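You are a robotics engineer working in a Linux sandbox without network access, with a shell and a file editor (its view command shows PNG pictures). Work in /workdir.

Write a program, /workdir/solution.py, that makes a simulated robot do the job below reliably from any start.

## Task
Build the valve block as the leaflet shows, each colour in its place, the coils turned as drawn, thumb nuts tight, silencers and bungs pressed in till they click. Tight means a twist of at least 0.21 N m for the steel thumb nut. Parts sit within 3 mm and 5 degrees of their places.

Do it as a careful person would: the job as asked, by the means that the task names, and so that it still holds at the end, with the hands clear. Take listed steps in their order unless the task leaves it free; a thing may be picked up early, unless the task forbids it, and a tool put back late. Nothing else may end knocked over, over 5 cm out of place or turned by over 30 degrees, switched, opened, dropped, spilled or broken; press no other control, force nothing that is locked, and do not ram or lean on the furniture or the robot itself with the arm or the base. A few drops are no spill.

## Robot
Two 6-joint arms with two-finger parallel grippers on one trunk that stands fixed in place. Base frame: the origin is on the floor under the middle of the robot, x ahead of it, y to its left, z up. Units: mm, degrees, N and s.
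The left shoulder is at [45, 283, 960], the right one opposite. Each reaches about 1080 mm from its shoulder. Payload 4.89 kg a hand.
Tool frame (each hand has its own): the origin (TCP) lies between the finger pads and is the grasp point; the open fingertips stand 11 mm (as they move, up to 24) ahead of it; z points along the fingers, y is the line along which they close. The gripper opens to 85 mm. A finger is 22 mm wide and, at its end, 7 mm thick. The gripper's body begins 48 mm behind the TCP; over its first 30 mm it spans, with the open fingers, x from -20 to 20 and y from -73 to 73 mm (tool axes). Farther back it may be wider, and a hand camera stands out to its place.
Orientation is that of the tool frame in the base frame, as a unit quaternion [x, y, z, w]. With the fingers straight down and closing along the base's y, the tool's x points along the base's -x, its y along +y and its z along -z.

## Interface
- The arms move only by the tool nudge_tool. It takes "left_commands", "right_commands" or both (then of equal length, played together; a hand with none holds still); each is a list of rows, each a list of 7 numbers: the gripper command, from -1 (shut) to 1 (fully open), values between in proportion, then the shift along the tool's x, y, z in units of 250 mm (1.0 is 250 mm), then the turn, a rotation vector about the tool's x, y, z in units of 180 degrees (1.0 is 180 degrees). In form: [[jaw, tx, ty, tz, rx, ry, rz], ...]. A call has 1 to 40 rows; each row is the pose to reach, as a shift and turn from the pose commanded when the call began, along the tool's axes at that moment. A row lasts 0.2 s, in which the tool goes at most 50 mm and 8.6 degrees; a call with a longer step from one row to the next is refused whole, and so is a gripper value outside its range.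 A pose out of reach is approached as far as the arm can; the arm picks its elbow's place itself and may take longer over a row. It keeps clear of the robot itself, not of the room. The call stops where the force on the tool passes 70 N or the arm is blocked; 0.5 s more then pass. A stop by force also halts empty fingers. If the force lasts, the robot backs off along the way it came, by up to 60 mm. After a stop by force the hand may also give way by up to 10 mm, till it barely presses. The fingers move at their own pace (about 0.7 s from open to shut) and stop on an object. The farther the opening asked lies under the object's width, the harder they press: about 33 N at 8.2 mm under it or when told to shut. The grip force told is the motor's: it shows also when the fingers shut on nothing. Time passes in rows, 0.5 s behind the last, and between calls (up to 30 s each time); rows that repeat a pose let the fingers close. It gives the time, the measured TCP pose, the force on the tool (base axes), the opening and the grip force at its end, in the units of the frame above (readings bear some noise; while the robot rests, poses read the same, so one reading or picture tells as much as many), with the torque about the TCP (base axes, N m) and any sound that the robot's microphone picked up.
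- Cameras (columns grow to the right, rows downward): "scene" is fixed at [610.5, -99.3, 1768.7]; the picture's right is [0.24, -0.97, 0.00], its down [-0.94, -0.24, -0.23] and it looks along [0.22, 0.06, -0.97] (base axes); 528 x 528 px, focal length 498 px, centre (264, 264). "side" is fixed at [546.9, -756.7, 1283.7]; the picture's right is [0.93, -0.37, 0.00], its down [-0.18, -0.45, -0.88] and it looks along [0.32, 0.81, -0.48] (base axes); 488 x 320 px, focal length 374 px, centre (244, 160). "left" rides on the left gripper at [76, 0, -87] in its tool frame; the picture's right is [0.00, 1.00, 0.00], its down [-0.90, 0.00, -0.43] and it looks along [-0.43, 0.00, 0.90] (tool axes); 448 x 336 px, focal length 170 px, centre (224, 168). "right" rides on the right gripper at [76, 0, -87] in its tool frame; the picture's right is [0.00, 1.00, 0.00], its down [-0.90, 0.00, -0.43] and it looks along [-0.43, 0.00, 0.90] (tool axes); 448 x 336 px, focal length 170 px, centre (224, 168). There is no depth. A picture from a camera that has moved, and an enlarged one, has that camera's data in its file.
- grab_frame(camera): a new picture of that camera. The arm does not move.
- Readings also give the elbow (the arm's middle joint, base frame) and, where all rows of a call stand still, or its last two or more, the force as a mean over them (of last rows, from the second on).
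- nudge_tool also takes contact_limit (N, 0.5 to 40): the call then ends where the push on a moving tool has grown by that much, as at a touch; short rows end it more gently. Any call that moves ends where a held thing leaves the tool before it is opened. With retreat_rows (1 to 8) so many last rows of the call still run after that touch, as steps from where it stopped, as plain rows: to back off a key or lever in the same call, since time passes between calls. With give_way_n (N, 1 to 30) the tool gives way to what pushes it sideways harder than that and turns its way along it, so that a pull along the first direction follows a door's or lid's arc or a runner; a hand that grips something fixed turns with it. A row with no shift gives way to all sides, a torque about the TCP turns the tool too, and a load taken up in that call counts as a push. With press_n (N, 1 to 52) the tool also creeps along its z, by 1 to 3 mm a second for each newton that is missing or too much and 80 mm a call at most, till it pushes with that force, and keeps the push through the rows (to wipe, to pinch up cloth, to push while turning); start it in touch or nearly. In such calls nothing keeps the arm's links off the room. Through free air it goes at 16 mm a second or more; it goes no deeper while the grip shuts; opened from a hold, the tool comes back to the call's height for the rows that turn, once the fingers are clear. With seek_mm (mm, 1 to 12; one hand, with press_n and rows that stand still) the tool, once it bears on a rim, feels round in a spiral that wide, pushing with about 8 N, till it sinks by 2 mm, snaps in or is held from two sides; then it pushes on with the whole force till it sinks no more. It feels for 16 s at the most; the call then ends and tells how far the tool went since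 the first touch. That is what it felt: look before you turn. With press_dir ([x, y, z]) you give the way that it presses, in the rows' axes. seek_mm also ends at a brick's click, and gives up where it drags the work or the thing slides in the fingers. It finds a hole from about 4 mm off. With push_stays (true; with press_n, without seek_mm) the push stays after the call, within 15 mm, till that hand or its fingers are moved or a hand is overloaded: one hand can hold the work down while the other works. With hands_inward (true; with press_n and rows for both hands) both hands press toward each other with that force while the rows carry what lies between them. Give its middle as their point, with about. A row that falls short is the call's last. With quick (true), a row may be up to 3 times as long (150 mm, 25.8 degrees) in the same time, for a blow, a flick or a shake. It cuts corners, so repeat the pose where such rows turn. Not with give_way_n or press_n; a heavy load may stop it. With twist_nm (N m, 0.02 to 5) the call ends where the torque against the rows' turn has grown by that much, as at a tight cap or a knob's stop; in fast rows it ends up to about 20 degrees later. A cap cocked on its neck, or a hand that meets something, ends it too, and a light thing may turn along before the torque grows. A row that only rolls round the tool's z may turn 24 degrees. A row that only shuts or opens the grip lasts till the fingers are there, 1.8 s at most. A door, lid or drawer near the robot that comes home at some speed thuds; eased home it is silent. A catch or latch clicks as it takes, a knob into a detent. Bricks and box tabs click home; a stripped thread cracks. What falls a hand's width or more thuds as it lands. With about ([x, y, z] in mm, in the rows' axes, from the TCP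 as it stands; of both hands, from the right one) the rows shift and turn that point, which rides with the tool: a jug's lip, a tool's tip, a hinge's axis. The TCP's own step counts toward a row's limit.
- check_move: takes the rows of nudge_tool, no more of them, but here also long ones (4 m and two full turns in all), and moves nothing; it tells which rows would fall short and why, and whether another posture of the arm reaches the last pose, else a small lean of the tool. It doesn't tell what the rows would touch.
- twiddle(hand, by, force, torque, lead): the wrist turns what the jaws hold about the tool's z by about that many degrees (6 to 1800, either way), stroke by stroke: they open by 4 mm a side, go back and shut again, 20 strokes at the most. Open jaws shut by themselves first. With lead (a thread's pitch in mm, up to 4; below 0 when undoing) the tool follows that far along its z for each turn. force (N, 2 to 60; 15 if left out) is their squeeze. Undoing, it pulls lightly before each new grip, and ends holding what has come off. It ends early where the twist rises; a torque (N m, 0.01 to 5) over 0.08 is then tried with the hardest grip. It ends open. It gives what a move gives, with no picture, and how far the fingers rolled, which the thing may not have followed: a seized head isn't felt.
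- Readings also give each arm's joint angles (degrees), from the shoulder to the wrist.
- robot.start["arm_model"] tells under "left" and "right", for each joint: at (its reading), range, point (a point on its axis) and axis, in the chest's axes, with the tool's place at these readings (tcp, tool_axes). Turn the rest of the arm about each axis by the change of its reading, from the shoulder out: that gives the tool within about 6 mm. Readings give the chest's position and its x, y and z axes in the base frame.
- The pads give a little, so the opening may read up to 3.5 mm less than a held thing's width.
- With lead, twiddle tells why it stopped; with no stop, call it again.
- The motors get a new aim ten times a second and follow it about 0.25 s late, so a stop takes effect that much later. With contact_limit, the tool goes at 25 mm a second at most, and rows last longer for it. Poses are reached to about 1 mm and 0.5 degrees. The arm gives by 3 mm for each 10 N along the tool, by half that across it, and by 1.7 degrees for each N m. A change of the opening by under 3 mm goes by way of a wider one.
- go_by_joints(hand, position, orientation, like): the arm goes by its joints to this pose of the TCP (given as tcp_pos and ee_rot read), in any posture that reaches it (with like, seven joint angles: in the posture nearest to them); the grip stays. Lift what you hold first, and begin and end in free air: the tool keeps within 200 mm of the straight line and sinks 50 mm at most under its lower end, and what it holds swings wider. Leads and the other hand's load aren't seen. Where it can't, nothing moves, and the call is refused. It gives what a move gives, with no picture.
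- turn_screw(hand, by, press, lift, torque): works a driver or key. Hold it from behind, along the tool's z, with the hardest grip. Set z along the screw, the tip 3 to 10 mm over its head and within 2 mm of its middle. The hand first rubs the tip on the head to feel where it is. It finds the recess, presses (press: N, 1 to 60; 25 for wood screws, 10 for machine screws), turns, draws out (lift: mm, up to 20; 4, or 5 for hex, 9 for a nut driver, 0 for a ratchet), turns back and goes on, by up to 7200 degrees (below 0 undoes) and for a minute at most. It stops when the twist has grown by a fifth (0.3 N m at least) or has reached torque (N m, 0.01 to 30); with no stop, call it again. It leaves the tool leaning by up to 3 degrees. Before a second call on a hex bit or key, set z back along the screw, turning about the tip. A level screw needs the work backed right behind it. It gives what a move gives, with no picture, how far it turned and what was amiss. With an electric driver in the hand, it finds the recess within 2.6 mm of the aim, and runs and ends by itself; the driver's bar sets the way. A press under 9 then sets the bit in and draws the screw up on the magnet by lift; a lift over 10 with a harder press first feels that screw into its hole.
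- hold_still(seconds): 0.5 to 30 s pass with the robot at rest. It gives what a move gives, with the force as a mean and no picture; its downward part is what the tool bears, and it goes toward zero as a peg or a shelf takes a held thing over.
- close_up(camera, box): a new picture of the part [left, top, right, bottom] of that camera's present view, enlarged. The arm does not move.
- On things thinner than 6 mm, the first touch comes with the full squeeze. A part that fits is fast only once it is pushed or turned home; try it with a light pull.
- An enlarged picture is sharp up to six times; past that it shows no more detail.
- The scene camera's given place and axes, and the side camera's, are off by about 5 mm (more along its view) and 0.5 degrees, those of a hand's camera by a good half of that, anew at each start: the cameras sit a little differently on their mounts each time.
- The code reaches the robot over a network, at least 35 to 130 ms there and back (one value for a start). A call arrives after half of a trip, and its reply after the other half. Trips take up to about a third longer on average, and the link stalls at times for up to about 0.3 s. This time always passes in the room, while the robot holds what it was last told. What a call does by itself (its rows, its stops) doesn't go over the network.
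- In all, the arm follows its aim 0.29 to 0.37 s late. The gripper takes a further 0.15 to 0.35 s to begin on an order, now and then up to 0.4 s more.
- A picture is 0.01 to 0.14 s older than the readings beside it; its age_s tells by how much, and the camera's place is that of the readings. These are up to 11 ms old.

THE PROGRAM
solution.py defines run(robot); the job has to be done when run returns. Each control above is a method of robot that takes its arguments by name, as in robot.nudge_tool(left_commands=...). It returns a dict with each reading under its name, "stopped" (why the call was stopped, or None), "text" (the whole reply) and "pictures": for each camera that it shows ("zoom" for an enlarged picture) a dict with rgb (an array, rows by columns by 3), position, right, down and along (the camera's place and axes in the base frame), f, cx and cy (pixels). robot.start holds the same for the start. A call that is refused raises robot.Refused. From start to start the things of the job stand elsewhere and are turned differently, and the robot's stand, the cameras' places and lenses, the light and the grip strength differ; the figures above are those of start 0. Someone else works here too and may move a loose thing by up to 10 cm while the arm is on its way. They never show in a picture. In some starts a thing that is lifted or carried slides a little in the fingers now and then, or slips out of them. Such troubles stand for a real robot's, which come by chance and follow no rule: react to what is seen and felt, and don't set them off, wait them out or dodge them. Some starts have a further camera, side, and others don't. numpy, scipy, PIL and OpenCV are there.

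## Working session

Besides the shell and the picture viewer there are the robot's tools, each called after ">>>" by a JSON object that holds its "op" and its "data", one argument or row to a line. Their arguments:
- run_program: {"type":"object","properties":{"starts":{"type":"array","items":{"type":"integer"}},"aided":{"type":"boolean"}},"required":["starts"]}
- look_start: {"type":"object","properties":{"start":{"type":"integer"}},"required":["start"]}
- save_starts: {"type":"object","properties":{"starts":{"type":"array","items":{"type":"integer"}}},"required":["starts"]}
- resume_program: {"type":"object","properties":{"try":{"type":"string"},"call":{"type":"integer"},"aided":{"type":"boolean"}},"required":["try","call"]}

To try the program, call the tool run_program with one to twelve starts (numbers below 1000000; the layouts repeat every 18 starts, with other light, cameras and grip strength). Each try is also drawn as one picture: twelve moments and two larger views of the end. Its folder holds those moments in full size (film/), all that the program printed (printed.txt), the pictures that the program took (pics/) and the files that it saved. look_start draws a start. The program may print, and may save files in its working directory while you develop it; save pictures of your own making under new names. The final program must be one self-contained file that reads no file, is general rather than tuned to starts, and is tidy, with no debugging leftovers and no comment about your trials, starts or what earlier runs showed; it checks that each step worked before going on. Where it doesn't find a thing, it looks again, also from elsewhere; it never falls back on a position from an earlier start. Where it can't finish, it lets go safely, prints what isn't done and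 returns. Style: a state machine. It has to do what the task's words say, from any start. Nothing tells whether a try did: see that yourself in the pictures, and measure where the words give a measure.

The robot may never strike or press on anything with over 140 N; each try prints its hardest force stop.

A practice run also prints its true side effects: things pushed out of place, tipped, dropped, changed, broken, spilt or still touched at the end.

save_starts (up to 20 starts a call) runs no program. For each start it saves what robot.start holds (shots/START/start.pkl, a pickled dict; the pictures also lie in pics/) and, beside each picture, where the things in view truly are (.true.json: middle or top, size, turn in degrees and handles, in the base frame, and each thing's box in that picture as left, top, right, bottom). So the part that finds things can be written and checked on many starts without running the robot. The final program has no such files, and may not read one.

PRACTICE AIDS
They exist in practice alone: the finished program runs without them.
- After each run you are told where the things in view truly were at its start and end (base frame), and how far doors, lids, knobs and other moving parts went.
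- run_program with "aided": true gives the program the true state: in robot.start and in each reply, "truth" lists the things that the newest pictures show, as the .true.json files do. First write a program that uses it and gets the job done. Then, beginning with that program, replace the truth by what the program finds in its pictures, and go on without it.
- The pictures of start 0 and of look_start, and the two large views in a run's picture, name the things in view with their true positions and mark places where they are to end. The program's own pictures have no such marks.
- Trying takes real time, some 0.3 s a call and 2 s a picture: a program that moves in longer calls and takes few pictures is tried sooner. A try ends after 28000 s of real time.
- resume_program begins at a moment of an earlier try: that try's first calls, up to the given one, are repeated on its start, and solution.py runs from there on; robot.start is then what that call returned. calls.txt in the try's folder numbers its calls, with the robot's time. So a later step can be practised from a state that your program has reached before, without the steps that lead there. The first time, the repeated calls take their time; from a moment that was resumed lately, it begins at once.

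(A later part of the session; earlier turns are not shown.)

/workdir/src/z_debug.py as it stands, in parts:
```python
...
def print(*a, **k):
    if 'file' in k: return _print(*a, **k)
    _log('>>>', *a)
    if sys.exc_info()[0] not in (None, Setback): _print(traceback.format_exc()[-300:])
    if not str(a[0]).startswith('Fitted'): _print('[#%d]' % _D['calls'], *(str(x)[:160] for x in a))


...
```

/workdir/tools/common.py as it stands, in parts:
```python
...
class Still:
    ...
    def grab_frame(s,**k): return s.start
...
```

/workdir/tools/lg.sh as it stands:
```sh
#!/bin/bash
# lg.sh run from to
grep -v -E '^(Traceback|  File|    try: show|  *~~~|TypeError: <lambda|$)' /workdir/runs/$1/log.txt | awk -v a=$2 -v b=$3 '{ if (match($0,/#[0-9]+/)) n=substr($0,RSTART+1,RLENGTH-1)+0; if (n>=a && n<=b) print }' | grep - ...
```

```bash
cd /workdir; tools/lg.sh 017_start88 695 760 170
```

```text
 #696 nudge l 20 t1375 [634.9,-2.7,927.8] F [0.3,-0.5,0.0] w 36.6 
 #697 nudge l 6 t1378 [655.7,-184.7,885.2] F [0.2,0.3,0.0] w 36.6 
 #699 nudge l 4 t1380 [656.0,-185.4,843.4] F [0.7,1.0,-0.1] w 36.6 
 #701 nudge l 2 t1382 [654.5,-185.8,844.3] F [0.0,-0.2,-0.4] w 36.6 
 #702 pic left
 truth [654.0,-184.0,747.0] 5.0 0 [740.0,755.0]
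 see thumb nut [ 654.4 -184.5 750.7] -90.0 tilt 0 0.93 0.86 True
== GRASP #702 t1382 real 1819 thumb nut left w28 tilt 0/0 cost 0.0 [ 654.4 -184.5 741.3] [839.2 105.5 834.5] [-0. 0. 26.3]
 #703 nudge l 3 t1384 [654.7,-184.6,839.4] F [-0.2,-0.6,0.7] w 36.6 
 #704 nudge l 19 t1389 [654.8,-184.1,767.4] F [0.7,0.0,0.4] w 36.6 CL 
 #705 nudge l 1 t1390 [654.8,-184.1,767.3] F [0.3,-0.2,0.4] w 28.0 
 #706 pic left
 truth [655.0,-184.0,748.0] 5.0 1 [740.0,755.0]
 gripped [ 0.4 -0.1 -0. 0. 0. 0. ] share 0.90
== CARRY #706 t1390 real 1825
 #707 nudge l 5 t1392 [653.6,-183.4,793.8] F [-0.1,0.2,-0.7] w 28.0 
 #708 nudge l 20 t1397 [787.0,-5.5,882.8] F [-0.3,0.5,-0.9] w 28.0 
 #709 nudge l 10 t1400 [841.2,104.5,893.6] F [0.2,0.4,-0.8] w 28.0 
 #711 pic left
 truth [839.0,106.0,875.0] 110.0 1 [867.0,882.0]
 held [-0.8 -0.5 0. -0. 0. 0. ] share 0.97 off goal [-0.8 -0. 33.9 -0.2 0.1 0.1]
== INSERT #711 t1401 real 1838
 #712 nudge l 3 t1402 [840.8,106.9,878.8] F [0.1,1.1,-1.0] w 28.0 
 #713 pic left
 truth [841.0,107.0,859.0] 110.0 1 [851.0,867.0]
 held [ 0.3 -0.1 -0. 0. 0. 0. ] share 0.97 off goal [ 0.5 1.1 18.4 -0.2 -0. 0.1]
 #714 nudge l 3 t1404 [840.0,106.5,880.0] F [-0.8,0.3,-0.7] w 28.0 
 #715 pic left
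 truth [840.0,107.0,860.0] 110.0 1 [853.0,868.0]
 held [-0.2 0.1 0. -0. -0. -0. ] share 0.96 off goal [-0.5 0.6 19.6 -0.2 0.1 0.1]
 #716 nudge l 7 t1405 [839.7,106.5,872.9] F [1.3,-0.2,0.8] w 28.0 CL ["stopped in row 3 (left hand): TOUCH
 #717 nudge l 6 t1407 [840.1,106.6,872.8] F [-0.6,0.6,4.3] w 28.0 {'press_n': 4} 
== BACK_OFF #717 t1407 real 1848
 #718 nudge l 3 t1409 [840.4,106.5,878.9] F [-0.4,0.1,-1.7] w 28.0 
 #719 pic left
 truth [840.0,106.0,859.0] 110.0 1 [851.0,867.0]
 held [0. 0. 0. 0. 0. 0.] share 0.95 off goal [ 0. 0.7 18.5 -0.2 -0. 0.1]
== INSERT #719 t1409 real 1851
 #720 nudge l 3 t1410 [840.6,105.9,877.5] F [0.3,-0.2,-0.5] w 28.0 
 #722 nudge l 2 t1412 [839.6,105.5,879.8] F [0.2,0.5,-0.8] w 28.0 
 #723 pic left
 truth [840.0,106.0,860.0] 110.0 1 [852.0,868.0]
 held [ 0.2 -0.2 0. 0. -0. -0. ] share 0.96 off goal [-0.3 -0.7 19.4 -0.2 0.1 0.1]
 #724 nudge l 7 t1414 [839.5,106.5,872.7] F [0.9,-0.2,0.7] w 28.0 CL ["stopped in row 4 (left hand): TOUCH
 #725 nudge l 6 t1431 [841.0,106.4,872.6] F [6.7,2.9,7.5] w 27.0 {'press_n': 8,'seek_mm': 3} ['the left tool went since the first touch: [1.5,0.1,-0.2]']
 #726 nudge l 5 t1433 [841.0,106.1,872.8] F [8.5,1.7,0.6] w 27.0 {'press_n': 1.5} 
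== BACK_OFF #726 t1433 real 1904
 #727 nudge l 3 t1434 [839.2,104.7,880.3] F [-0.6,0.6,0.2] w 27.0 
 #728 pic left
 truth [838.0,105.0,860.0] 120.0 2 [852.0,869.0]
 held [-1.3 0.1 0. -0. 0. -0. ] share 0.96 off goal [-2.6 -1.9 19.9 -1.3 1.7 0.2]
== INSERT #728 t1434 real 1908
 #729 nudge l 3 t1436 [840.3,104.2,877.9] F [0.6,-0.7,0.0] w 27.0 
 #731 nudge l 2 t1438 [841.1,105.8,879.5] F [-0.2,0.1,-0.6] w 27.0 
 #732 pic left
 truth [840.0,106.0,860.0] 120.0 0 [852.0,867.0]
 held [-0.3 0.1 0. -0. 0. 0. ] share 0.95 off goal [-0.6 0.3 19. 0.1 0.1 0.1]
 #733 nudge l 7 t1439 [840.6,105.7,873.2] F [-0.2,0.1,0.9] w 27.0 CL ["stopped in row 4 (left hand): TOUCH
 #734 nudge l 6 t1456 [842.5,106.0,872.6] F [-9.8,4.2,10.0] w 26.9 {'press_n': 8,'seek_mm': 4} ['the left tool went since the first touch: [1.6,0.4,-0.5]']
 #735 nudge l 5 t1458 [842.4,106.0,872.7] F [-6.6,0.7,0.8] w 26.9 {'press_n': 1.5} 
== BACK_OFF #735 t1458 real 1969
 #736 nudge l 3 t1460 [844.8,105.4,882.1] F [0.6,0.5,0.2] w 26.9 
 #737 pic left
 truth [843.0,105.0,862.0] 117.0 2 [854.0,870.0]
 held [ 0.4 0.1 -0. -0. -0. 0. ] share 0.95 off goal [ 3.1 0.5 21.7 -1.3 0.9 -2.5]
== INSERT #737 t1460 real 1972
 #738 nudge l 3 t1461 [844.9,104.5,879.8] F [-0.1,0.6,-1.1] w 26.9 
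 #740 nudge l 2 t1463 [841.1,104.4,879.2] F [0.0,-0.2,-0.7] w 26.9 
 #741 pic left
 truth [840.0,105.0,859.0] 120.0 0 [852.0,867.0]
 held [-0.1 -0.1 0. 0. -0. -0. ] share 0.93 off goal [ 0.1 -1.1 18.7 -0.1 -0. -0.1]
 #742 nudge l 3 t1465 [841.0,105.5,878.9] F [0.3,0.3,-0.9] w 26.9 
 #743 pic left
 truth [840.0,106.0,859.0] 120.0 0 [851.0,866.0]
 held [-0.6 -0. -0. 0. -0. 0. ] share 0.95 off goal [-0.8 -0.1 18.4 -0.1 -0. -0.1]
 #744 nudge l 6 t1466 [841.8,105.8,872.7] F [0.1,-0.5,-0.1] w 26.9 CL ["stopped in row 4 (left hand): TOUCH
 #745 nudge l 6 t1472 [840.1,105.9,872.7] F [1.6,-0.4,0.1] w 26.9 {'press_n': 8,'seek_mm': 5} ['the left tool went since the first touch: [-1.8,0.2,0.0]','stopped in row 
 #746 nudge l 5 t1474 [840.2,105.9,872.7] F [-0.1,-0.3,3.2] w 26.9 {'press_n': 1.5} 
== BACK_OFF #746 t1474 real 2010
 #747 nudge l 3 t1475 [839.2,105.5,880.2] F [0.4,0.5,0.6] w 26.9 
 #748 pic left
 truth [838.0,106.0,860.0] 119.0 0 [852.0,868.0]
 held [ 0.3 -0.1 0. -0. -0. 0. ] share 0.96 off goal [-1.9 -0.7 19.7 -0.2 -0.8 -0.5]
>>> BACK_OFF: the thumb nut does not go home
== RECOVER #748 t1475 real 2014
 #749 hold_ r 0 t1477 [330.0,-330.0,1060.0] F [0.1,-0.2,-1.0] w 37.5 
== CARRY #749 t1477 real 2017
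 #750 nudge l 4 t1479 [839.4,106.9,893.4] F [0.2,0.1,-1.1] w 26.9 
 #751 nudge l 20 t1484 [734.4,-87.9,852.9] F [0.1,-0.6,-1.3] w 26.9 
 #752 nudge l 11 t1487 [651.3,-184.1,793.6] F [-0.8,-0.4,-0.9] w 26.9 
 #754 pic left
 truth [654.0,-185.0,774.0] 15.0 1 [767.0,782.0]
 held [ 0.2 0.9 0. -0. -0. 0. ] share 0.86 off goal [ 0.2 0.3 27.3 0.3 -0. -0.1]
== PUT_DOWN #754 t1488 real 2037
 #755 nudge l 3 t1489 [653.8,-185.0,792.2] F [-0.9,-0.6,-0.1] w 26.9 
 #756 nudge l 9 t1492 [653.2,-185.8,767.6] F [0.4,0.0,1.0] w 26.9 CL ["stopped in row 9 (left hand): TOUCH
 #757 nudge l 1 t1493 [653.2,-185.8,767.6] F [-0.6,0.4,-0.3] w 37.1 
 #758 nudge l 6 t1495 [654.7,-184.5,816.6] F [0.0,-0.2,-0.6] w 37.1 
== CHOOSE #758 t1495 real 2046
== APPROACH #758 t1495 real 2048 thumb nut left w28 tilt 0/0 cost 0.0 [ 654.3 -184.3 741.3] [839.2 105.5 834.5] [-0. 0. 26.3]
 #759 nudge l 4 t1498 [655.5,-183.4,845.1] F [-0.1,-0.6,-0.4] w 37.1 
```

```bash
cd /workdir; tools/lg.sh 017_start88 762 812 170 | grep -v -E "^ (see|gripped)"; for r in runs/0[01]*; do grep -B4 -A3 -H "== TIGHTEN" $r/log.txt 2>/dev/null| grep -E "nudge|twid" | sed -e 's/runs.//; s/.log.txt//' -e 's/  */ /g' -e "s/stopped in row.*/T/" | awk '{printf "%s %s %s | ", $3, $9, $NF} /twid/ {print $1}' ; done | cut -c1-170 | tail -50
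```

```text
 #762 pic left
 truth [654.0,-185.0,747.0] 15.0 0 [740.0,755.0]
== GRASP #762 t1500 real 2054 thumb nut left w28 tilt 0/0 cost 0.0 [ 653.6 -185.3 741.3] [839.2 105.5 834.5] [-0. 0. 26.3]
 #763 nudge l 3 t1502 [653.9,-185.3,839.9] F [-0.4,-0.4,-0.4] w 37.1 
 #764 nudge l 19 t1506 [654.3,-185.1,767.4] F [0.4,0.4,0.3] w 37.1 CL 
 #765 nudge l 1 t1508 [654.2,-185.1,767.5] F [-0.3,0.1,-0.1] w 26.9 
 #766 pic left
 truth [654.0,-185.0,748.0] 15.0 0 [740.0,755.0]
== CARRY #766 t1508 real 2063
 #767 nudge l 5 t1510 [654.0,-185.9,794.9] F [0.4,0.0,0.3] w 26.9 
 #768 nudge l 20 t1515 [784.2,-10.4,884.1] F [0.4,-0.1,-0.8] w 26.9 
 #769 nudge l 11 t1518 [839.6,105.4,894.5] F [0.7,0.5,-0.9] w 26.9 
 #771 pic left
 truth [839.0,105.0,874.0] 120.0 1 [867.0,882.0]
 held [-0.8 -0.9 0. -0. -0. -0. ] share 0.96 off goal [-0.6 -0.7 33.8 -0.1 0.1 -0.2]
== INSERT #771 t1518 real 2079
 #772 nudge l 3 t1520 [840.8,105.5,879.1] F [0.3,-0.3,-1.2] w 26.9 
 #773 pic left
 truth [841.0,105.0,859.0] 120.0 1 [851.0,867.0]
 held [ 0. 0.2 0. 0. -0. -0. ] share 0.95 off goal [ 0.6 0. 18.4 -0.1 0.1 -0.2]
 #774 nudge l 6 t1522 [839.9,106.3,872.8] F [0.7,-0.1,1.6] w 26.9 CL ["stopped in row 4 (left hand): TOUCH
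 #775 nudge l 6 t1524 [839.9,106.3,872.8] F [-0.9,1.4,4.0] w 26.9 {'press_n': 4} 
== BACK_OFF #775 t1524 real 2091
 #776 nudge l 3 t1525 [840.5,106.4,880.4] F [-0.9,0.3,0.4] w 26.9 
 #777 pic left
 truth [840.0,106.0,860.0] 120.0 1 [853.0,868.0]
 held [ 0. -0.3 0. 0. -0. -0. ] share 0.95 off goal [ 0.1 0.5 19.7 -0.1 0.1 -0.2]
== INSERT #777 t1525 real 2096
 #778 nudge l 3 t1526 [840.4,106.2,878.5] F [0.3,0.2,0.3] w 26.9 
 #779 pic left
 truth [840.0,106.0,858.0] 120.0 1 [851.0,866.0]
 held [ 0.2 0.1 0. 0. -0. -0. ] share 0.95 off goal [ 0.2 0.3 17.8 -0.1 0.1 -0.2]
 #780 nudge l 6 t1528 [839.8,106.6,872.9] F [0.2,-0.8,1.4] w 26.9 CL ["stopped in row 4 (left hand): TOUCH
 #781 nudge l 6 t1545 [839.8,107.3,872.4] F [-2.4,-8.0,8.7] w 26.9 {'press_n': 8,'seek_mm': 3} ['the left tool went since the first touch: [0.1,0.5,-0.2]']
 #782 nudge l 5 t1547 [840.0,107.3,872.5] F [-1.4,-9.0,1.4] w 26.9 {'press_n': 1.5} 
== BACK_OFF #782 t1547 real 2160
 #783 nudge l 3 t1548 [842.2,110.9,880.7] F [0.1,0.3,-0.6] w 26.9 
 #784 pic left
 truth [842.0,111.0,861.0] 119.0 1 [853.0,869.0]
 held [-0.1 0.2 0. 0. -0. -0. ] share 1.00 off goal [ 0.6 5.4 20. -0.4 0.2 -1.6]
== INSERT #784 t1548 real 2164
 #785 nudge l 3 t1550 [842.1,111.0,879.6] F [0.0,-0.5,-1.6] w 26.9 
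 #787 nudge l 2 t1552 [840.7,107.3,879.2] F [0.9,0.1,0.0] w 26.9 
 #788 pic left
 truth [841.0,107.0,859.0] 120.0 2 [851.0,867.0]
 held [-0.4 -0.1 0. 0. -0. 0. ] share 0.98 off goal [-0.2 1.5 18.5 -0.2 -0.1 0.1]
 #789 nudge l 3 t1553 [839.9,105.9,879.8] F [-0.1,0.0,-0.8] w 26.9 
 #790 pic left
 truth [840.0,106.0,860.0] 120.0 2 [852.0,868.0]
 held [ 0.4 0.1 0. -0. -0. -0. ] share 1.00 off goal [-0.2 0.1 19.1 -0.2 -0.1 0.1]
 #791 nudge l 7 t1555 [840.5,106.1,872.9] F [-0.6,-0.3,-0.2] w 26.9 CL ["stopped in row 4 (left hand): TOUCH
 #792 nudge l 6 t1572 [839.1,107.7,871.9] F [6.0,-2.6,6.4] w 26.9 {'press_n': 8,'seek_mm': 4} ['the left tool went since the first touch: [-1.4,1.7,-0.8]']
 #793 nudge l 5 t1574 [838.9,107.4,872.0] F [5.7,-2.4,0.4] w 26.9 {'press_n': 1.5} 
== BACK_OFF #793 t1574 real 2222
 #794 nudge l 3 t1575 [837.2,110.2,879.7] F [-0.2,0.0,-1.0] w 26.9 
 #795 pic left
 truth [837.0,110.0,860.0] 119.0 2 [851.0,868.0]
 held [-0.3 -0.2 0. 0. -0. 0. ] share 0.95 off goal [-3.6 2.5 19. -2. -1.5 -1.4]
== INSERT #795 t1575 real 2226
 #796 nudge l 3 t1577 [836.5,109.0,877.4] F [0.1,0.2,0.1] w 26.9 
 #798 nudge l 2 t1579 [839.6,105.3,879.6] F [0.1,-0.6,-0.8] w 26.9 
 #799 pic left
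 truth [840.0,105.0,859.0] 120.0 0 [852.0,867.0]
 held [0.2 0. 0. 0. 0. 0. ] share 0.95 off goal [-0.6 -0.7 18.9 -0.1 0.1 0.1]
 #800 nudge l 7 t1580 [840.1,106.7,872.8] F [0.4,-0.5,0.8] w 26.9 CL ["stopped in row 4 (left hand): TOUCH
 #801 nudge l 6 t1589 [839.8,106.4,869.5] F [0.6,-0.4,1.5] w 26.9 {'press_n': 8,'seek_mm': 5} ['the left tool went since the first touch: [-0.5,-0.5,-3.3]','stopped in ro
 #802 nudge l 5 t1591 [839.8,106.4,869.5] F [-0.5,0.3,0.7] w 26.9 {'press_n': 1.5} 
== TIGHTEN #802 t1591 real 2261
 #803 nudge l 6 t1593 [839.8,106.4,869.5] F [-0.8,0.3,4.4] w 26.9 {'press_n': 4} 
 #804 twidd l 0 t1659 [839.8,105.6,866.8] F [-0.2,-0.6,-0.2] w 41.4 {'by': 1800,'torque': 0.315} ['fingers rolled: 1050.0','strokes: 7']
 #805 nudge l 2 t1660 [839.5,105.9,865.2] F [0.3,1.2,-1.0] w 41.4 
 #806 twidd l 0 t1724 [839.5,105.7,862.8] F [0.1,-1.2,0.3] w 41.4 {'by': 1800,'torque': 0.315} ['fingers rolled: 900.0','strokes: 6']
 #807 nudge l 2 t1726 [840.5,105.1,862.8] F [-0.1,-0.4,0.7] w 41.4 
 #808 twidd l 0 t1762 [840.0,105.8,863.0] F [-0.6,-0.7,-0.8] w 41.4 {'by': 1800,'torque': 0.315} ['fingers rolled: 225.0','strokes: 4','stopped: the twist at the wrist ro
 #809 nudge l 2 t1763 [839.5,105.0,862.8] F [0.2,-0.3,0.6] w 41.4 
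 #810 nudge l 1 t1764 [839.5,105.1,862.8] F [0.2,0.5,0.9] w 50.6 
== CHECK_SEAT #810 t1764 real 2532
 #811 nudge l 5 t1766 [838.4,104.5,909.2] F [-0.5,0.6,0.5] w 50.6 
 #812 nudge l 1 t1767 [838.8,104.6,909.0] F [0.9,0.4,-0.4] w 50.6 
nudge 868.2] ["T | nudge 868.2] 4} | twidd 865.3] 7'] | 011_start0-
nudge 865.7] 41.4 | nudge 868.5] ["T | nudge 868.5] 4} | twidd 865.8] 7'] | 011_start0-
nudge 866.1] 41.5 | nudge 871.8] ["T | nudge 872.0] 4} | twidd 862.5] 7'] | 011_start12-
nudge 862.8] 40.9 | nudge 868.2] ["T | nudge 868.1] 4} | twidd 865.3] 7'] | 011_start12-
nudge 865.4] 41.1 | nudge 868.1] ["T | nudge 868.1] 4} | twidd 866.8] 6'] | 011_start4-
nudge 867.2] 41.6 | nudge 868.6] ["T | nudge 868.6] 4} | twidd 867.2] 7'] | 012_start30-
nudge 865.1] 41.6 | nudge 873.3] ["T | nudge 868.4] 4} | nudge 868.4] 4} | twidd 865.9] 6'] | 012_start30-
nudge 866.0] 42.1 | nudge 867.8] ["T | nudge 867.8] 4} | twidd 866.3] 7'] | 012_start32-
nudge 864.6] 41.4 | nudge 866.9] ["T | nudge 866.9] 4} | twidd 864.7] 7'] | 012_start32-
nudge 863.7] 41.1 | nudge 867.7] ["T | nudge 867.7] 4} | twidd 863.1] 6'] | 012_start38-
nudge 864.2] 41.4 | nudge 867.6] ["T | nudge 867.6] 4} | twidd 864.4] 6'] | 012_start38-
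nudge 864.5] 41.4 | nudge 868.4] ["T | nudge 868.4] 4} | twidd 866.0] 6'] | 012_start39-
nudge 865.2] 41.4 | nudge 868.2] ["T | nudge 868.2] 4} | twidd 865.1] 7'] | 012_start39-
nudge 863.9] 41.8 | nudge 868.9] ["T | nudge 868.9] 4} | twidd 866.4] 7'] | 012_start41-
nudge 865.7] 40.7 | nudge 868.6] ["T | nudge 868.6] 4} | twidd 865.7] 6'] | 012_start41-
nudge 865.2] 41.7 | nudge 868.3] ["T | nudge 868.3] 4} | twidd 865.5] 7'] | 012_start43-
nudge 864.9] 41.0 | nudge 869.5] ["T | nudge 869.5] 4} | twidd 867.7] 7'] | 012_start43-
nudge 866.1] 41.9 | nudge 868.9] ["T | nudge 868.9] 4} | twidd 865.1] 6'] | 012_start47-
nudge 866.3] 41.5 | nudge 867.3] ["T | nudge 867.3] 4} | twidd 864.9] 7'] | 012_start53-
nudge 864.0] 41.4 | nudge 868.6] ["T | nudge 868.6] 4} | twidd 866.4] 7'] | 012_start53-
nudge 865.5] 41.2 | nudge 873.2] ["T | nudge 868.8] 4} | nudge 868.8] 4} | twidd 865.3] 6'] | 016_start87-
nudge 865.5] 41.9 | nudge 868.4] ["T | nudge 868.4] 4} | twidd 864.4] 7'] | 016_start87-
nudge 864.6] 42.0 | nudge 869.5] ["T | nudge 869.5] 4} | twidd 866.0] 7'] | 017_start85-
nudge 866.0] 41.5 | nudge 872.8] ["T | nudge 869.5] 'T | nudge 869.5] 1.5} | nudge 869.5] 4} | twidd 866.8] 7'] | 017_start88-
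nudge 865.2] 41.4 | nudge 866.5] ["T | nudge 866.5] 4} | twidd 864.4] 7'] | 017_start89-
nudge 862.3] 41.7 | 
```

```bash
cd /workdir; cat > solution.py <<'EOF'
def show(r,h):
    print(r['t'], r[h+'_tcp_pos'], r[h+'_force'], r[h+'_moment'], r[h+'_grip_width'], r[h+'_gripper_force'], r.get('fingers rolled'), r.get('strokes'), r['stopped'])
def run(robot):
    if robot.start['t'] < 1300:
        for tq, by in ((0.26,1800),(0.23,360),(0.28,360),(0.30,360),(0.25,360)):
            show(robot.twiddle(hand='right', by=by, torque=tq, lead=1.25), 'right')
        show(robot.nudge_tool(right_commands=[[-1,0,0,0,0,0,0]]), 'right')
        for k in range(6):
            show(robot.nudge_tool(right_commands=[[-1,0,0,0,0,0,3/180]]*4), 'right')
        show(robot.nudge_tool(right_commands=[[0,0,0,0,0,0,0]]), 'right')
    else:
        show(robot.nudge_tool(left_commands=[[-1,0,0,0,0,0,0]]*4, press_n=4), 'left')
        for k in range(3):
            show(robot.nudge_tool(left_commands=[[-1,0,0,0,0,0,a/180] for a in (-8,-16,-24,-32,-24,-16,-8,0,0,0)], press_n=4+2*k), 'left')
EOF
sed -n '535,539p' runs/017_start89/calls.txt | cut -c1-150; sed -n '715,718p' runs/017_start88/calls.txt | cut -c1-150
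```

```text
535 1088.8 s nudge_tool
536 1151.4 s twiddle
537 1152.5 s nudge_tool
538 1232.6 s twiddle
539 1233.8 s nudge_tool
715 1403.9 s close_up
716 1405.3 s nudge_tool
717 1407.2 s nudge_tool
718 1408.6 s nudge_tool
```

>>> {"op": "resume_program", "data": {
  "try": "017_start89",
  "call": 537
}}

```text
start 89: the program ran to its end; ended at 1306 s after 13 calls; force stops 0; side effects: none; picture: runs/018_start89/film.png
truly, at the start (base frame, mm): red air valve middle [403.0, -28.0, 774.0], turned 50.0 degrees; solenoid coil middle [763.0, -436.0, 753.0], turned 144.0 degrees; blue air valve middle [769.0, -126.0, 774.0], turned -14.0 degrees; solenoid coil middle [841.0, -547.0, 753.0], turned 139.0 degrees; blue air valve middle [600.0, -334.0, 774.0], turned -157.0 degrees; solenoid coil middle [1083.0, -510.0, 753.0], turned -29.0 degrees; green air valve middle [757.0, 75.0, 774.0], turned 22.0 degrees; solenoid coil middle [940.0, -443.0, 753.0], turned 143.0 degrees; yellow clamp bar middle [978.0, -351.0, 758.0], turned -45.0 degrees; steel thumb nut middle [906.0, -184.0, 747.0], turned -32.0 degrees; steel thumb nut middle [889.0, -413.0, 747.0], turned -66.0 degrees; bronze silencer middle [590.0, 51.0, 764.0], turned -45.0 degrees; bronze silencer middle [622.0, 18.0, 764.0], turned -45.0 degrees; orange port bung middle [655.0, -14.0, 758.0], turned -45.0 degrees; orange port bung middle [687.0, -47.0, 758.0], turned -45.0 degrees
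truly, at the end (base frame, mm): red air valve middle [403.0, -28.0, 774.0], turned 50.0 degrees; solenoid coil middle [763.0, -436.0, 753.0], turned 144.0 degrees; blue air valve middle [770.0, -126.0, 774.0], turned -15.0 degrees; solenoid coil middle [841.0, -547.0, 753.0], turned 139.0 degrees; blue air valve middle [600.0, -334.0, 774.0], turned -157.0 degrees; solenoid coil middle [1083.0, -510.0, 753.0], turned -29.0 degrees; green air valve middle [757.0, 75.0, 774.0], turned 22.0 degrees; solenoid coil middle [940.0, -443.0, 753.0], turned 143.0 degrees; yellow clamp bar middle [736.0, -255.0, 830.0], turned -45.0 degrees; steel thumb nut middle [736.0, -64.0, 747.0], turned 143.0 degrees; steel thumb nut middle [660.0, -180.0, 842.0], turned -103.0 degrees; bronze silencer middle [638.0, -242.0, 779.0], turned 120.0 degrees; bronze silencer middle [748.0, -352.0, 779.0], turned -124.0 degrees; orange port bung middle [712.0, -315.0, 772.0], turned -159.0 degrees; orange port bung middle [675.0, -279.0, 772.0], turned -89.0 degrees; valve block leaflet middle [1001.0, -45.0, 873.0], turned -43.0 degrees
1187.7 [660.4, -179.6, 859.1] [0.8, -0.5, 0.4] [-0.04, 0.03, 0.01] 41.5 0.1 230.0 4 the twist at the wrist rose to the torque asked for
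1243.4 [660.7, -179.5, 857.9] [0.6, 0.4, -0.3] [0.01, -0.01, 0.02] 41.5 0.1 230.0 7 the twist at the wrist rose to the torque asked for
1257.7 [660.5, -179.4, 858.0] [-0.3, -0.1, 0.4] [0.0, 0.0, -0.03] 41.5 0.1 34.0 2 the twist at the wrist rose to the torque asked for
1279.7 [660.3, -179.4, 858.0] [-0.4, -0.3, 0.5] [0.0, 0.03, 0.0] 41.5 0.2 360.0 3 None
1292.1 [660.3, -179.3, 858.0] [-0.6, -0.4, -0.1] [0.0, 0.02, -0.01] 41.5 0.0 1.0 2 the twist at the wrist rose to the torque asked for
1293.6 [660.3, -179.3, 858.1] [-0.1, -1.3, 0.5] [0.02, 0.06, 0.05] 27.2 22.0 None None None
1295.1 [660.3, -179.3, 858.1] [-0.4, -0.4, -0.5] [-0.02, 0.0, 0.26] 27.6 22.1 None None None
1296.7 [660.3, -179.3, 858.0] [0.0, -0.4, -0.4] [-0.03, 0.0, 0.17] 27.6 21.8 None None None
1298.2 [660.2, -179.3, 858.0] [-0.5, -0.5, 0.1] [-0.03, 0.0, 0.18] 27.6 21.7 None None None
1299.7 [660.2, -179.2, 858.0] [0.0, -0.6, -1.3] [0.04, -0.01, 0.15] 27.9 22.5 None None None
1301.3 [660.3, -179.2, 857.9] [-0.8, -0.4, -0.5] [0.0, -0.03, 0.1] 27.9 22.2 None None None
1303.6 [660.2, -179.1, 858.0] [0.2, 0.4, -3.7] [-0.02, 0.03, 0.05] 27.6 21.8 None None None
1305.8 [659.5, -179.3, 858.5] [0.1, 1.0, 0.1] [0.0, 0.0, 0.0] 42.6 0.1 None None None
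```

>>> {"op": "resume_program", "data": {
  "try": "017_start88",
  "call": 716
}}

```text
start 88: the program ran to its end; ended at 1415 s after 4 calls; force stops 0; side effects: vb nut is still touched; vb nut is still touched; picture: runs/019_start88/film.png
truly, at the start (base frame, mm): red air valve middle [704.0, 32.0, 774.0], turned 145.0 degrees; solenoid coil middle [1018.0, -153.0, 753.0], turned -12.0 degrees; blue air valve middle [911.0, -76.0, 774.0], turned 21.0 degrees; solenoid coil middle [645.0, -93.0, 753.0], turned 8.0 degrees; blue air valve middle [991.0, -32.0, 774.0], turned -103.0 degrees; solenoid coil middle [907.0, 118.0, 753.0], turned 67.0 degrees; green air valve middle [887.0, 225.0, 774.0], turned 170.0 degrees; solenoid coil middle [734.0, -150.0, 753.0], turned 130.0 degrees; yellow clamp bar middle [943.0, -240.0, 758.0], turned -90.0 degrees; steel thumb nut middle [785.0, -289.0, 747.0], turned 110.0 degrees; steel thumb nut middle [724.0, -226.0, 747.0], turned 86.0 degrees; bronze silencer middle [953.0, 319.0, 764.0], turned -90.0 degrees; bronze silencer middle [953.0, 273.0, 764.0], turned -90.0 degrees; orange port bung middle [953.0, 227.0, 758.0], turned -90.0 degrees; orange port bung middle [953.0, 181.0, 758.0], turned -90.0 degrees
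truly, at the end (base frame, mm): red air valve middle [704.0, 32.0, 774.0], turned 145.0 degrees; solenoid coil middle [1018.0, -153.0, 753.0], turned -12.0 degrees; blue air valve middle [914.0, -76.0, 774.0], turned 16.0 degrees; solenoid coil middle [645.0, -93.0, 753.0], turned 8.0 degrees; blue air valve middle [991.0, -32.0, 774.0], turned -103.0 degrees; solenoid coil middle [907.0, 118.0, 753.0], turned 67.0 degrees; green air valve middle [685.0, 161.0, 774.0], turned 0.0 degrees; solenoid coil middle [732.0, -152.0, 753.0], turned 132.0 degrees; yellow clamp bar middle [839.0, -1.0, 830.0], turned -90.0 degrees; steel thumb nut middle [841.0, 106.0, 853.0], turned 110.0 degrees; steel thumb nut middle [834.0, 82.0, 842.0], turned 136.0 degrees; bronze silencer middle [780.0, 78.0, 779.0], turned -16.0 degrees; bronze silencer middle [780.0, -78.0, 779.0], turned 94.0 degrees; orange port bung middle [780.0, -27.0, 776.0], turned 152.0 degrees; orange port bung middle [780.0, 26.0, 772.0], turned -106.0 degrees; valve block leaflet middle [1171.0, -24.0, 873.0], turned -90.0 degrees
1406.8 [840.3, 106.5, 872.6] [-1.0, 1.3, 3.8] [-0.05, 0.04, -0.01] 27.9 35.0 None None None
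1409.5 [840.6, 106.0, 872.8] [0.0, -1.0, 4.6] [-0.09, -0.01, 0.02] 27.9 34.8 None None None
1412.3 [840.9, 106.0, 872.8] [-1.1, -0.6, 5.8] [-0.09, -0.01, 0.08] 27.9 34.4 None None None
1415.0 [840.6, 106.0, 872.7] [0.8, -1.2, 7.8] [-0.19, 0.07, 0.08] 27.9 34.3 None None None
```

```bash
cd /workdir; cat > solution.py <<'EOF'
def show(robot,r,h,tq):
    t=[x for x in robot.grab_frame(camera='right')['truth'] if 'nut' in x['name'] and x['centre'][2]>830]
    print(tq, r['t'], r[h+'_tcp_pos'], r.get('fingers rolled'), r.get('strokes'), r['stopped'], [(x['yaw'],x['centre']) for x in t])
def run(robot):
    for tq, by in ((0.05,1800),(0.1,360),(0.15,360),(0.18,360),(0.21,360),(0.23,360),(0.25,360),(0.27,360),(0.29,360),(0.4,360)):
        show(robot,robot.twiddle(hand='right', by=by, torque=tq, lead=1.25), 'right',tq)
EOF
```

```text
(no output)
```

>>> {"op": "resume_program", "data": {
  "try": "017_start89",
  "call": 537,
  "aided": true
}}

```text
start 89: the program ran to its end; ended at 1382 s after 20 calls; force stops 0; side effects: none; picture: runs/020_start89/film.png
truly, at the start (base frame, mm): red air valve middle [403.0, -28.0, 774.0], turned 50.0 degrees; solenoid coil middle [763.0, -436.0, 753.0], turned 144.0 degrees; blue air valve middle [769.0, -126.0, 774.0], turned -14.0 degrees; solenoid coil middle [841.0, -547.0, 753.0], turned 139.0 degrees; blue air valve middle [600.0, -334.0, 774.0], turned -157.0 degrees; solenoid coil middle [1083.0, -510.0, 753.0], turned -29.0 degrees; green air valve middle [757.0, 75.0, 774.0], turned 22.0 degrees; solenoid coil middle [940.0, -443.0, 753.0], turned 143.0 degrees; yellow clamp bar middle [978.0, -351.0, 758.0], turned -45.0 degrees; steel thumb nut middle [906.0, -184.0, 747.0], turned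 -32.0 degrees; steel thumb nut middle [889.0, -413.0, 747.0], turned -66.0 degrees; bronze silencer middle [590.0, 51.0, 764.0], turned -45.0 degrees; bronze silencer middle [622.0, 18.0, 764.0], turned -45.0 degrees; orange port bung middle [655.0, -14.0, 758.0], turned -45.0 degrees; orange port bung middle [687.0, -47.0, 758.0], turned -45.0 degrees
truly, at the end (base frame, mm): red air valve middle [403.0, -28.0, 774.0], turned 50.0 degrees; solenoid coil middle [763.0, -436.0, 753.0], turned 144.0 degrees; blue air valve middle [770.0, -126.0, 774.0], turned -15.0 degrees; solenoid coil middle [841.0, -547.0, 753.0], turned 139.0 degrees; blue air valve middle [600.0, -334.0, 774.0], turned -157.0 degrees; solenoid coil middle [1083.0, -510.0, 753.0], turned -29.0 degrees; green air valve middle [757.0, 75.0, 774.0], turned 22.0 degrees; solenoid coil middle [940.0, -443.0, 753.0], turned 143.0 degrees; yellow clamp bar middle [736.0, -255.0, 830.0], turned -45.0 degrees; steel thumb nut middle [736.0, -64.0, 747.0], turned 143.0 degrees; steel thumb nut middle [660.0, -180.0, 842.0], turned -103.0 degrees; bronze silencer middle [638.0, -242.0, 779.0], turned 120.0 degrees; bronze silencer middle [748.0, -352.0, 779.0], turned -124.0 degrees; orange port bung middle [712.0, -315.0, 772.0], turned -159.0 degrees; orange port bung middle [675.0, -279.0, 772.0], turned -89.0 degrees; valve block leaflet middle [1001.0, -45.0, 873.0], turned -43.0 degrees
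0.05 1188.3 [660.1, -179.5, 860.4] 204.0 4 the twist at the wrist rose to the torque asked for [(-85.0, [660.0, -180.0, 842.0])]
0.1 1201.0 [660.1, -179.5, 860.5] 1.0 2 the twist at the wrist rose to the torque asked for [(-85.0, [660.0, -180.0, 842.0])]
0.15 1213.9 [660.1, -179.5, 860.6] 1.0 2 the twist at the wrist rose to the torque asked for [(-89.0, [660.0, -180.0, 842.0])]
0.18 1226.7 [660.2, -179.5, 860.7] 1.0 2 the twist at the wrist rose to the torque asked for [(-92.0, [660.0, -180.0, 842.0])]
0.21 1239.5 [660.3, -179.5, 860.8] 1.0 2 the twist at the wrist rose to the torque asked for [(-96.0, [660.0, -180.0, 842.0])]
0.23 1252.4 [660.5, -179.6, 860.8] 1.0 2 the twist at the wrist rose to the torque asked for [(-100.0, [660.0, -180.0, 842.0])]
0.25 1264.6 [660.5, -179.5, 860.9] 1.0 2 the twist at the wrist rose to the torque asked for [(-100.0, [660.0, -180.0, 842.0])]
0.27 1313.4 [660.5, -179.3, 860.4] 360.0 7 None [(-101.0, [660.0, -180.0, 842.0])]
0.29 1339.9 [661.1, -179.3, 859.0] 118.0 3 the twist at the wrist rose to the torque asked for [(-102.0, [660.0, -180.0, 842.0])]
0.4 1382.2 [660.1, -179.8, 858.1] 360.0 6 None [(-103.0, [660.0, -180.0, 842.0])]
```

```bash
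cd /workdir; for r in 017_start85 017_start88; do tools/lg.sh $r 0 2000 150 | awk '/pic/ {p=$0} /see thumb.*True/ { split($0,a,/[][ ]+/); if (a[6]< -420) print p, $0}' | head -12; done; echo; tools/lg.sh 017_start89 774 784 220; echo; tools/lg.sh 017_start89 0 530 200 | grep -A3 "== PRESS_HOME" | grep -v "^--" | cut -c1-150; tools/lg.sh 017_start88 466 473 200
```

```text
 #611 pic scene  see thumb nut [ 757. -449. 754.3] -175.3 tilt 90 0.86 0.61 True
 #669 pic scene  see thumb nut [ 756.6 -449.2 754.3] 171.0 tilt 90 0.82 0.61 True
 #680 pic scene  see thumb nut [ 758.6 -449.1 754.3] 177.1 tilt 90 0.85 0.56 True
 #691 pic scene  see thumb nut [ 758.9 -449. 754.3] -168.1 tilt 90 0.84 0.59 True
 #697 pic right  see thumb nut [ 809.2 -489.8 754.3] 6.7 tilt 90 0.78 0.58 True
 #702 pic scene  see thumb nut [ 758.5 -449. 754.3] -169.5 tilt 90 0.85 0.56 True
 #713 pic scene  see thumb nut [ 759.1 -449. 754.3] -168.2 tilt 90 0.84 0.58 True
 #724 pic scene  see thumb nut [ 757.2 -449. 754.3] -174.3 tilt 90 0.84 0.58 True
 #733 pic scene  see thumb nut [ 758. -449. 754.3] -169.8 tilt 90 0.84 0.57 True
 #739 pic right  see thumb nut [ 808.8 -490.4 754.3] 11.2 tilt 90 0.79 0.58 True
 #744 pic scene  see thumb nut [ 759.1 -449.1 754.3] -169.0 tilt 90 0.84 0.59 True
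 #755 pic scene  see thumb nut [ 757.5 -448.9 754.3] -169.8 tilt 90 0.85 0.57 True
 #127 pic scene  see thumb nut [ 810.1 -494.4 749.9] 0.0 tilt 0 0.80 0.68 True
 #136 pic scene  see thumb nut [ 810.3 -494.4 749.9] 0.0 tilt 0 0.82 0.70 True
 #674 pic scene  see thumb nut [ 810. -494.6 749.9] 0.0 tilt 0 0.80 0.58 True
 #824 pic scene  see thumb nut [ 810.3 -494.6 749.9] 0.0 tilt 0 0.80 0.64 True
 #829 pic right  see thumb nut [ 804.4 -490.7 754.5] 179.9 tilt 90 0.77 0.69 True
 #835 pic right  see thumb nut [ 814.1 -492.5 754.5] -1.9 tilt 90 0.68 0.67 True
 #848 pic scene  see thumb nut [ 811. -494.1 749.9] 0.0 tilt 0 0.78 0.57 True
 #853 pic right  see thumb nut [ 805.7 -494.1 754.5] -0.7 tilt 90 0.74 0.67 True
 #858 pic right  see thumb nut [ 780.7 -540.8 754.5] 92.3 tilt 90 0.87 0.53 True
 #859 pic right  see thumb nut [ 829.5 -547.6 754.5] -88.1 tilt 90 0.65 0.81 True
 #865 pic right  see thumb nut [ 761.4 -502. 754.5] -84.6 tilt 90 0.88 0.61 True
 #870 pic scene  see thumb nut [ 810.1 -494.6 749.9] 0.0 tilt 0 0.80 0.59 True

 #774 nudge l 1 t2201 [519.7,-124.9,766.2] F [0.4,-0.2,-0.2] w 37.6 
 #775 nudge l 5 t2203 [520.9,-124.7,817.0] F [-0.6,0.1,-0.3] w 37.6 
== CHOOSE #775 t2203 real 2899
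== APPROACH #775 t2203 real 2901 thumb nut left w28 tilt 45/45 cost 9.6 [ 511.4 -133.1 753.4] [609.5 -94.4 740.2] [-15.4 0. 24.9]
 #776 nudge l 6 t2207 [522.9,-124.7,887.9] F [-0.3,0.7,-0.3] w 37.6 
 #777 nudge l 20 t2212 [464.8,-102.9,895.2] F [0.3,-0.3,0.2] w 37.6 
 #778 nudge l 18 t2216 [491.8,-136.1,893.5] F [0.4,-0.1,-0.1] w 37.6 ['left hand out of reach,approached as far as the arm can: row 16 (row 16: the arm would meet the other arm; short by 4.0 mm and 4.0 degrees)']
>>> APPROACH: it found no way there; nothing moved
== RECOVER #779 t2216 real 2911
 #780 nudge l 1 t2217 [491.8,-136.2,893.6] F [-1.0,0.5,-0.3] w 37.6 
== SURVEY #780 t2217 real 2912
 #781 nudge l 20 t2222 [371.7,264.3,940.1] F [0.2,0.4,-0.5] w 37.6 
>>> SURVEY: the left arm stopped short: out of reach
== RECOVER #781 t2222 real 2915
 #782 nudge l 1 t2222 [371.6,264.3,940.1] F [0.4,-0.4,-0.3] w 37.6 
== SURVEY #782 t2222 real 2916
 #783 nudge l 10 t2225 [329.1,330.2,1060.6] F [0.5,-0.2,0.1] w 37.6 

== PRESS_HOME #144 t272 real 335
 #145 nudge r 6 t274 [735.4,-254.3,853.3] F [-2.3,-0.8,8.3] w 24.2 {'press_n': 8} 
 #146 nudge r 5 t276 [735.4,-254.3,853.4] F [-0.9,0.0,0.5] w 24.2 {'press_n': 1.5} 
 #147 nudge r 1 t278 [735.4,-254.3,853.3] F [-0.5,0.4,0.4] w 33.7 
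== PRESS_HOME #186 t346 real 427
 #187 nudge l 6 t348 [637.8,-242.4,794.3] F [-2.4,5.7,13.0] w 16.0 {'press_n': 20} ['heard: snap']
 #188 nudge l 5 t350 [637.8,-242.3,794.3] F [0.0,3.6,1.5] w 16.0 {'press_n': 1.5} 
 #189 nudge l 1 t351 [637.1,-243.9,794.1] F [0.6,-1.3,1.8] w 25.3 
== PRESS_HOME #233 t439 real 534
 #234 nudge r 6 t441 [675.2,-278.5,795.7] F [-4.2,0.2,14.7] w 13.9 {'press_n': 20} ['heard: snap']
 #235 nudge r 5 t443 [675.1,-278.5,795.7] F [3.2,1.1,1.8] w 13.9 {'press_n': 1.5} 
 #236 nudge r 1 t444 [674.2,-279.0,794.1] F [0.6,-0.4,0.1] w 22.7 
== PRESS_HOME #317 t610 real 702
 #318 nudge r 6 t612 [738.3,-370.4,798.5] F [-4.4,-0.3,16.9] w 12.5 {'press_n': 20} ['heard: snap']
 #319 nudge r 5 t613 [738.4,-370.2,798.7] F [0.0,0.8,2.1] w 12.5 {'press_n': 1.5} 
 #320 nudge r 1 t615 [738.5,-369.9,797.7] F [0.3,-0.6,0.5] w 23.2 
== PRESS_HOME #480 t923 real 1148
 #481 nudge r 6 t925 [696.8,-310.3,798.9] F [-1.9,-1.0,15.4] w 13.9 {'press_n': 20} ['heard: snap']
 #482 nudge r 5 t926 [697.1,-310.4,799.1] F [-0.2,-0.1,2.6] w 13.9 {'press_n': 1.5} 
 #483 nudge r 1 t928 [696.9,-310.5,797.8] F [-0.3,0.1,0.6] w 22.7 
 #467 nudge r 2 t954 [768.5,-13.6,815.9] F [0.0,0.7,0.4] w 13.1 
 #468 pic right
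 truth [782.0,-26.0,788.0] 156.0 3 [774.0,803.0]
 held [-0.5 0.1 -0. 0. 0. 0. ] share 0.94 off goal [-0.5 -0.4 18.3 0.1 -0.2 -0.1]
 #469 nudge r 6 t956 [767.6,-14.2,806.6] F [-0.8,-1.2,-3.2] w 13.1 CL ["stopped in row 4 (right hand): TOUCH
== PRESS_HOME #469 t956 real 1257
 #470 nudge r 6 t958 [766.7,-9.8,804.2] F [-5.9,3.8,18.9] w 0.0 {'press_n': 20} 
 #471 nudge r 5 t960 [766.4,-10.9,804.9] F [-5.8,3.8,2.8] w 0.0 {'press_n': 1.5} 
>>> PRESS_HOME: the bung is not in the fingers
== RECOVER #471 t960 real 1263
 #472 hold_ r 0 t961 [766.4,-10.9,804.9] F [-4.4,4.0,0.9] w 0.0 
 #473 nudge r 1 t964 [766.3,-10.3,806.3] F [0.5,0.3,0.0] w 23.0 
== SURVEY #473 t964 real 1268
```

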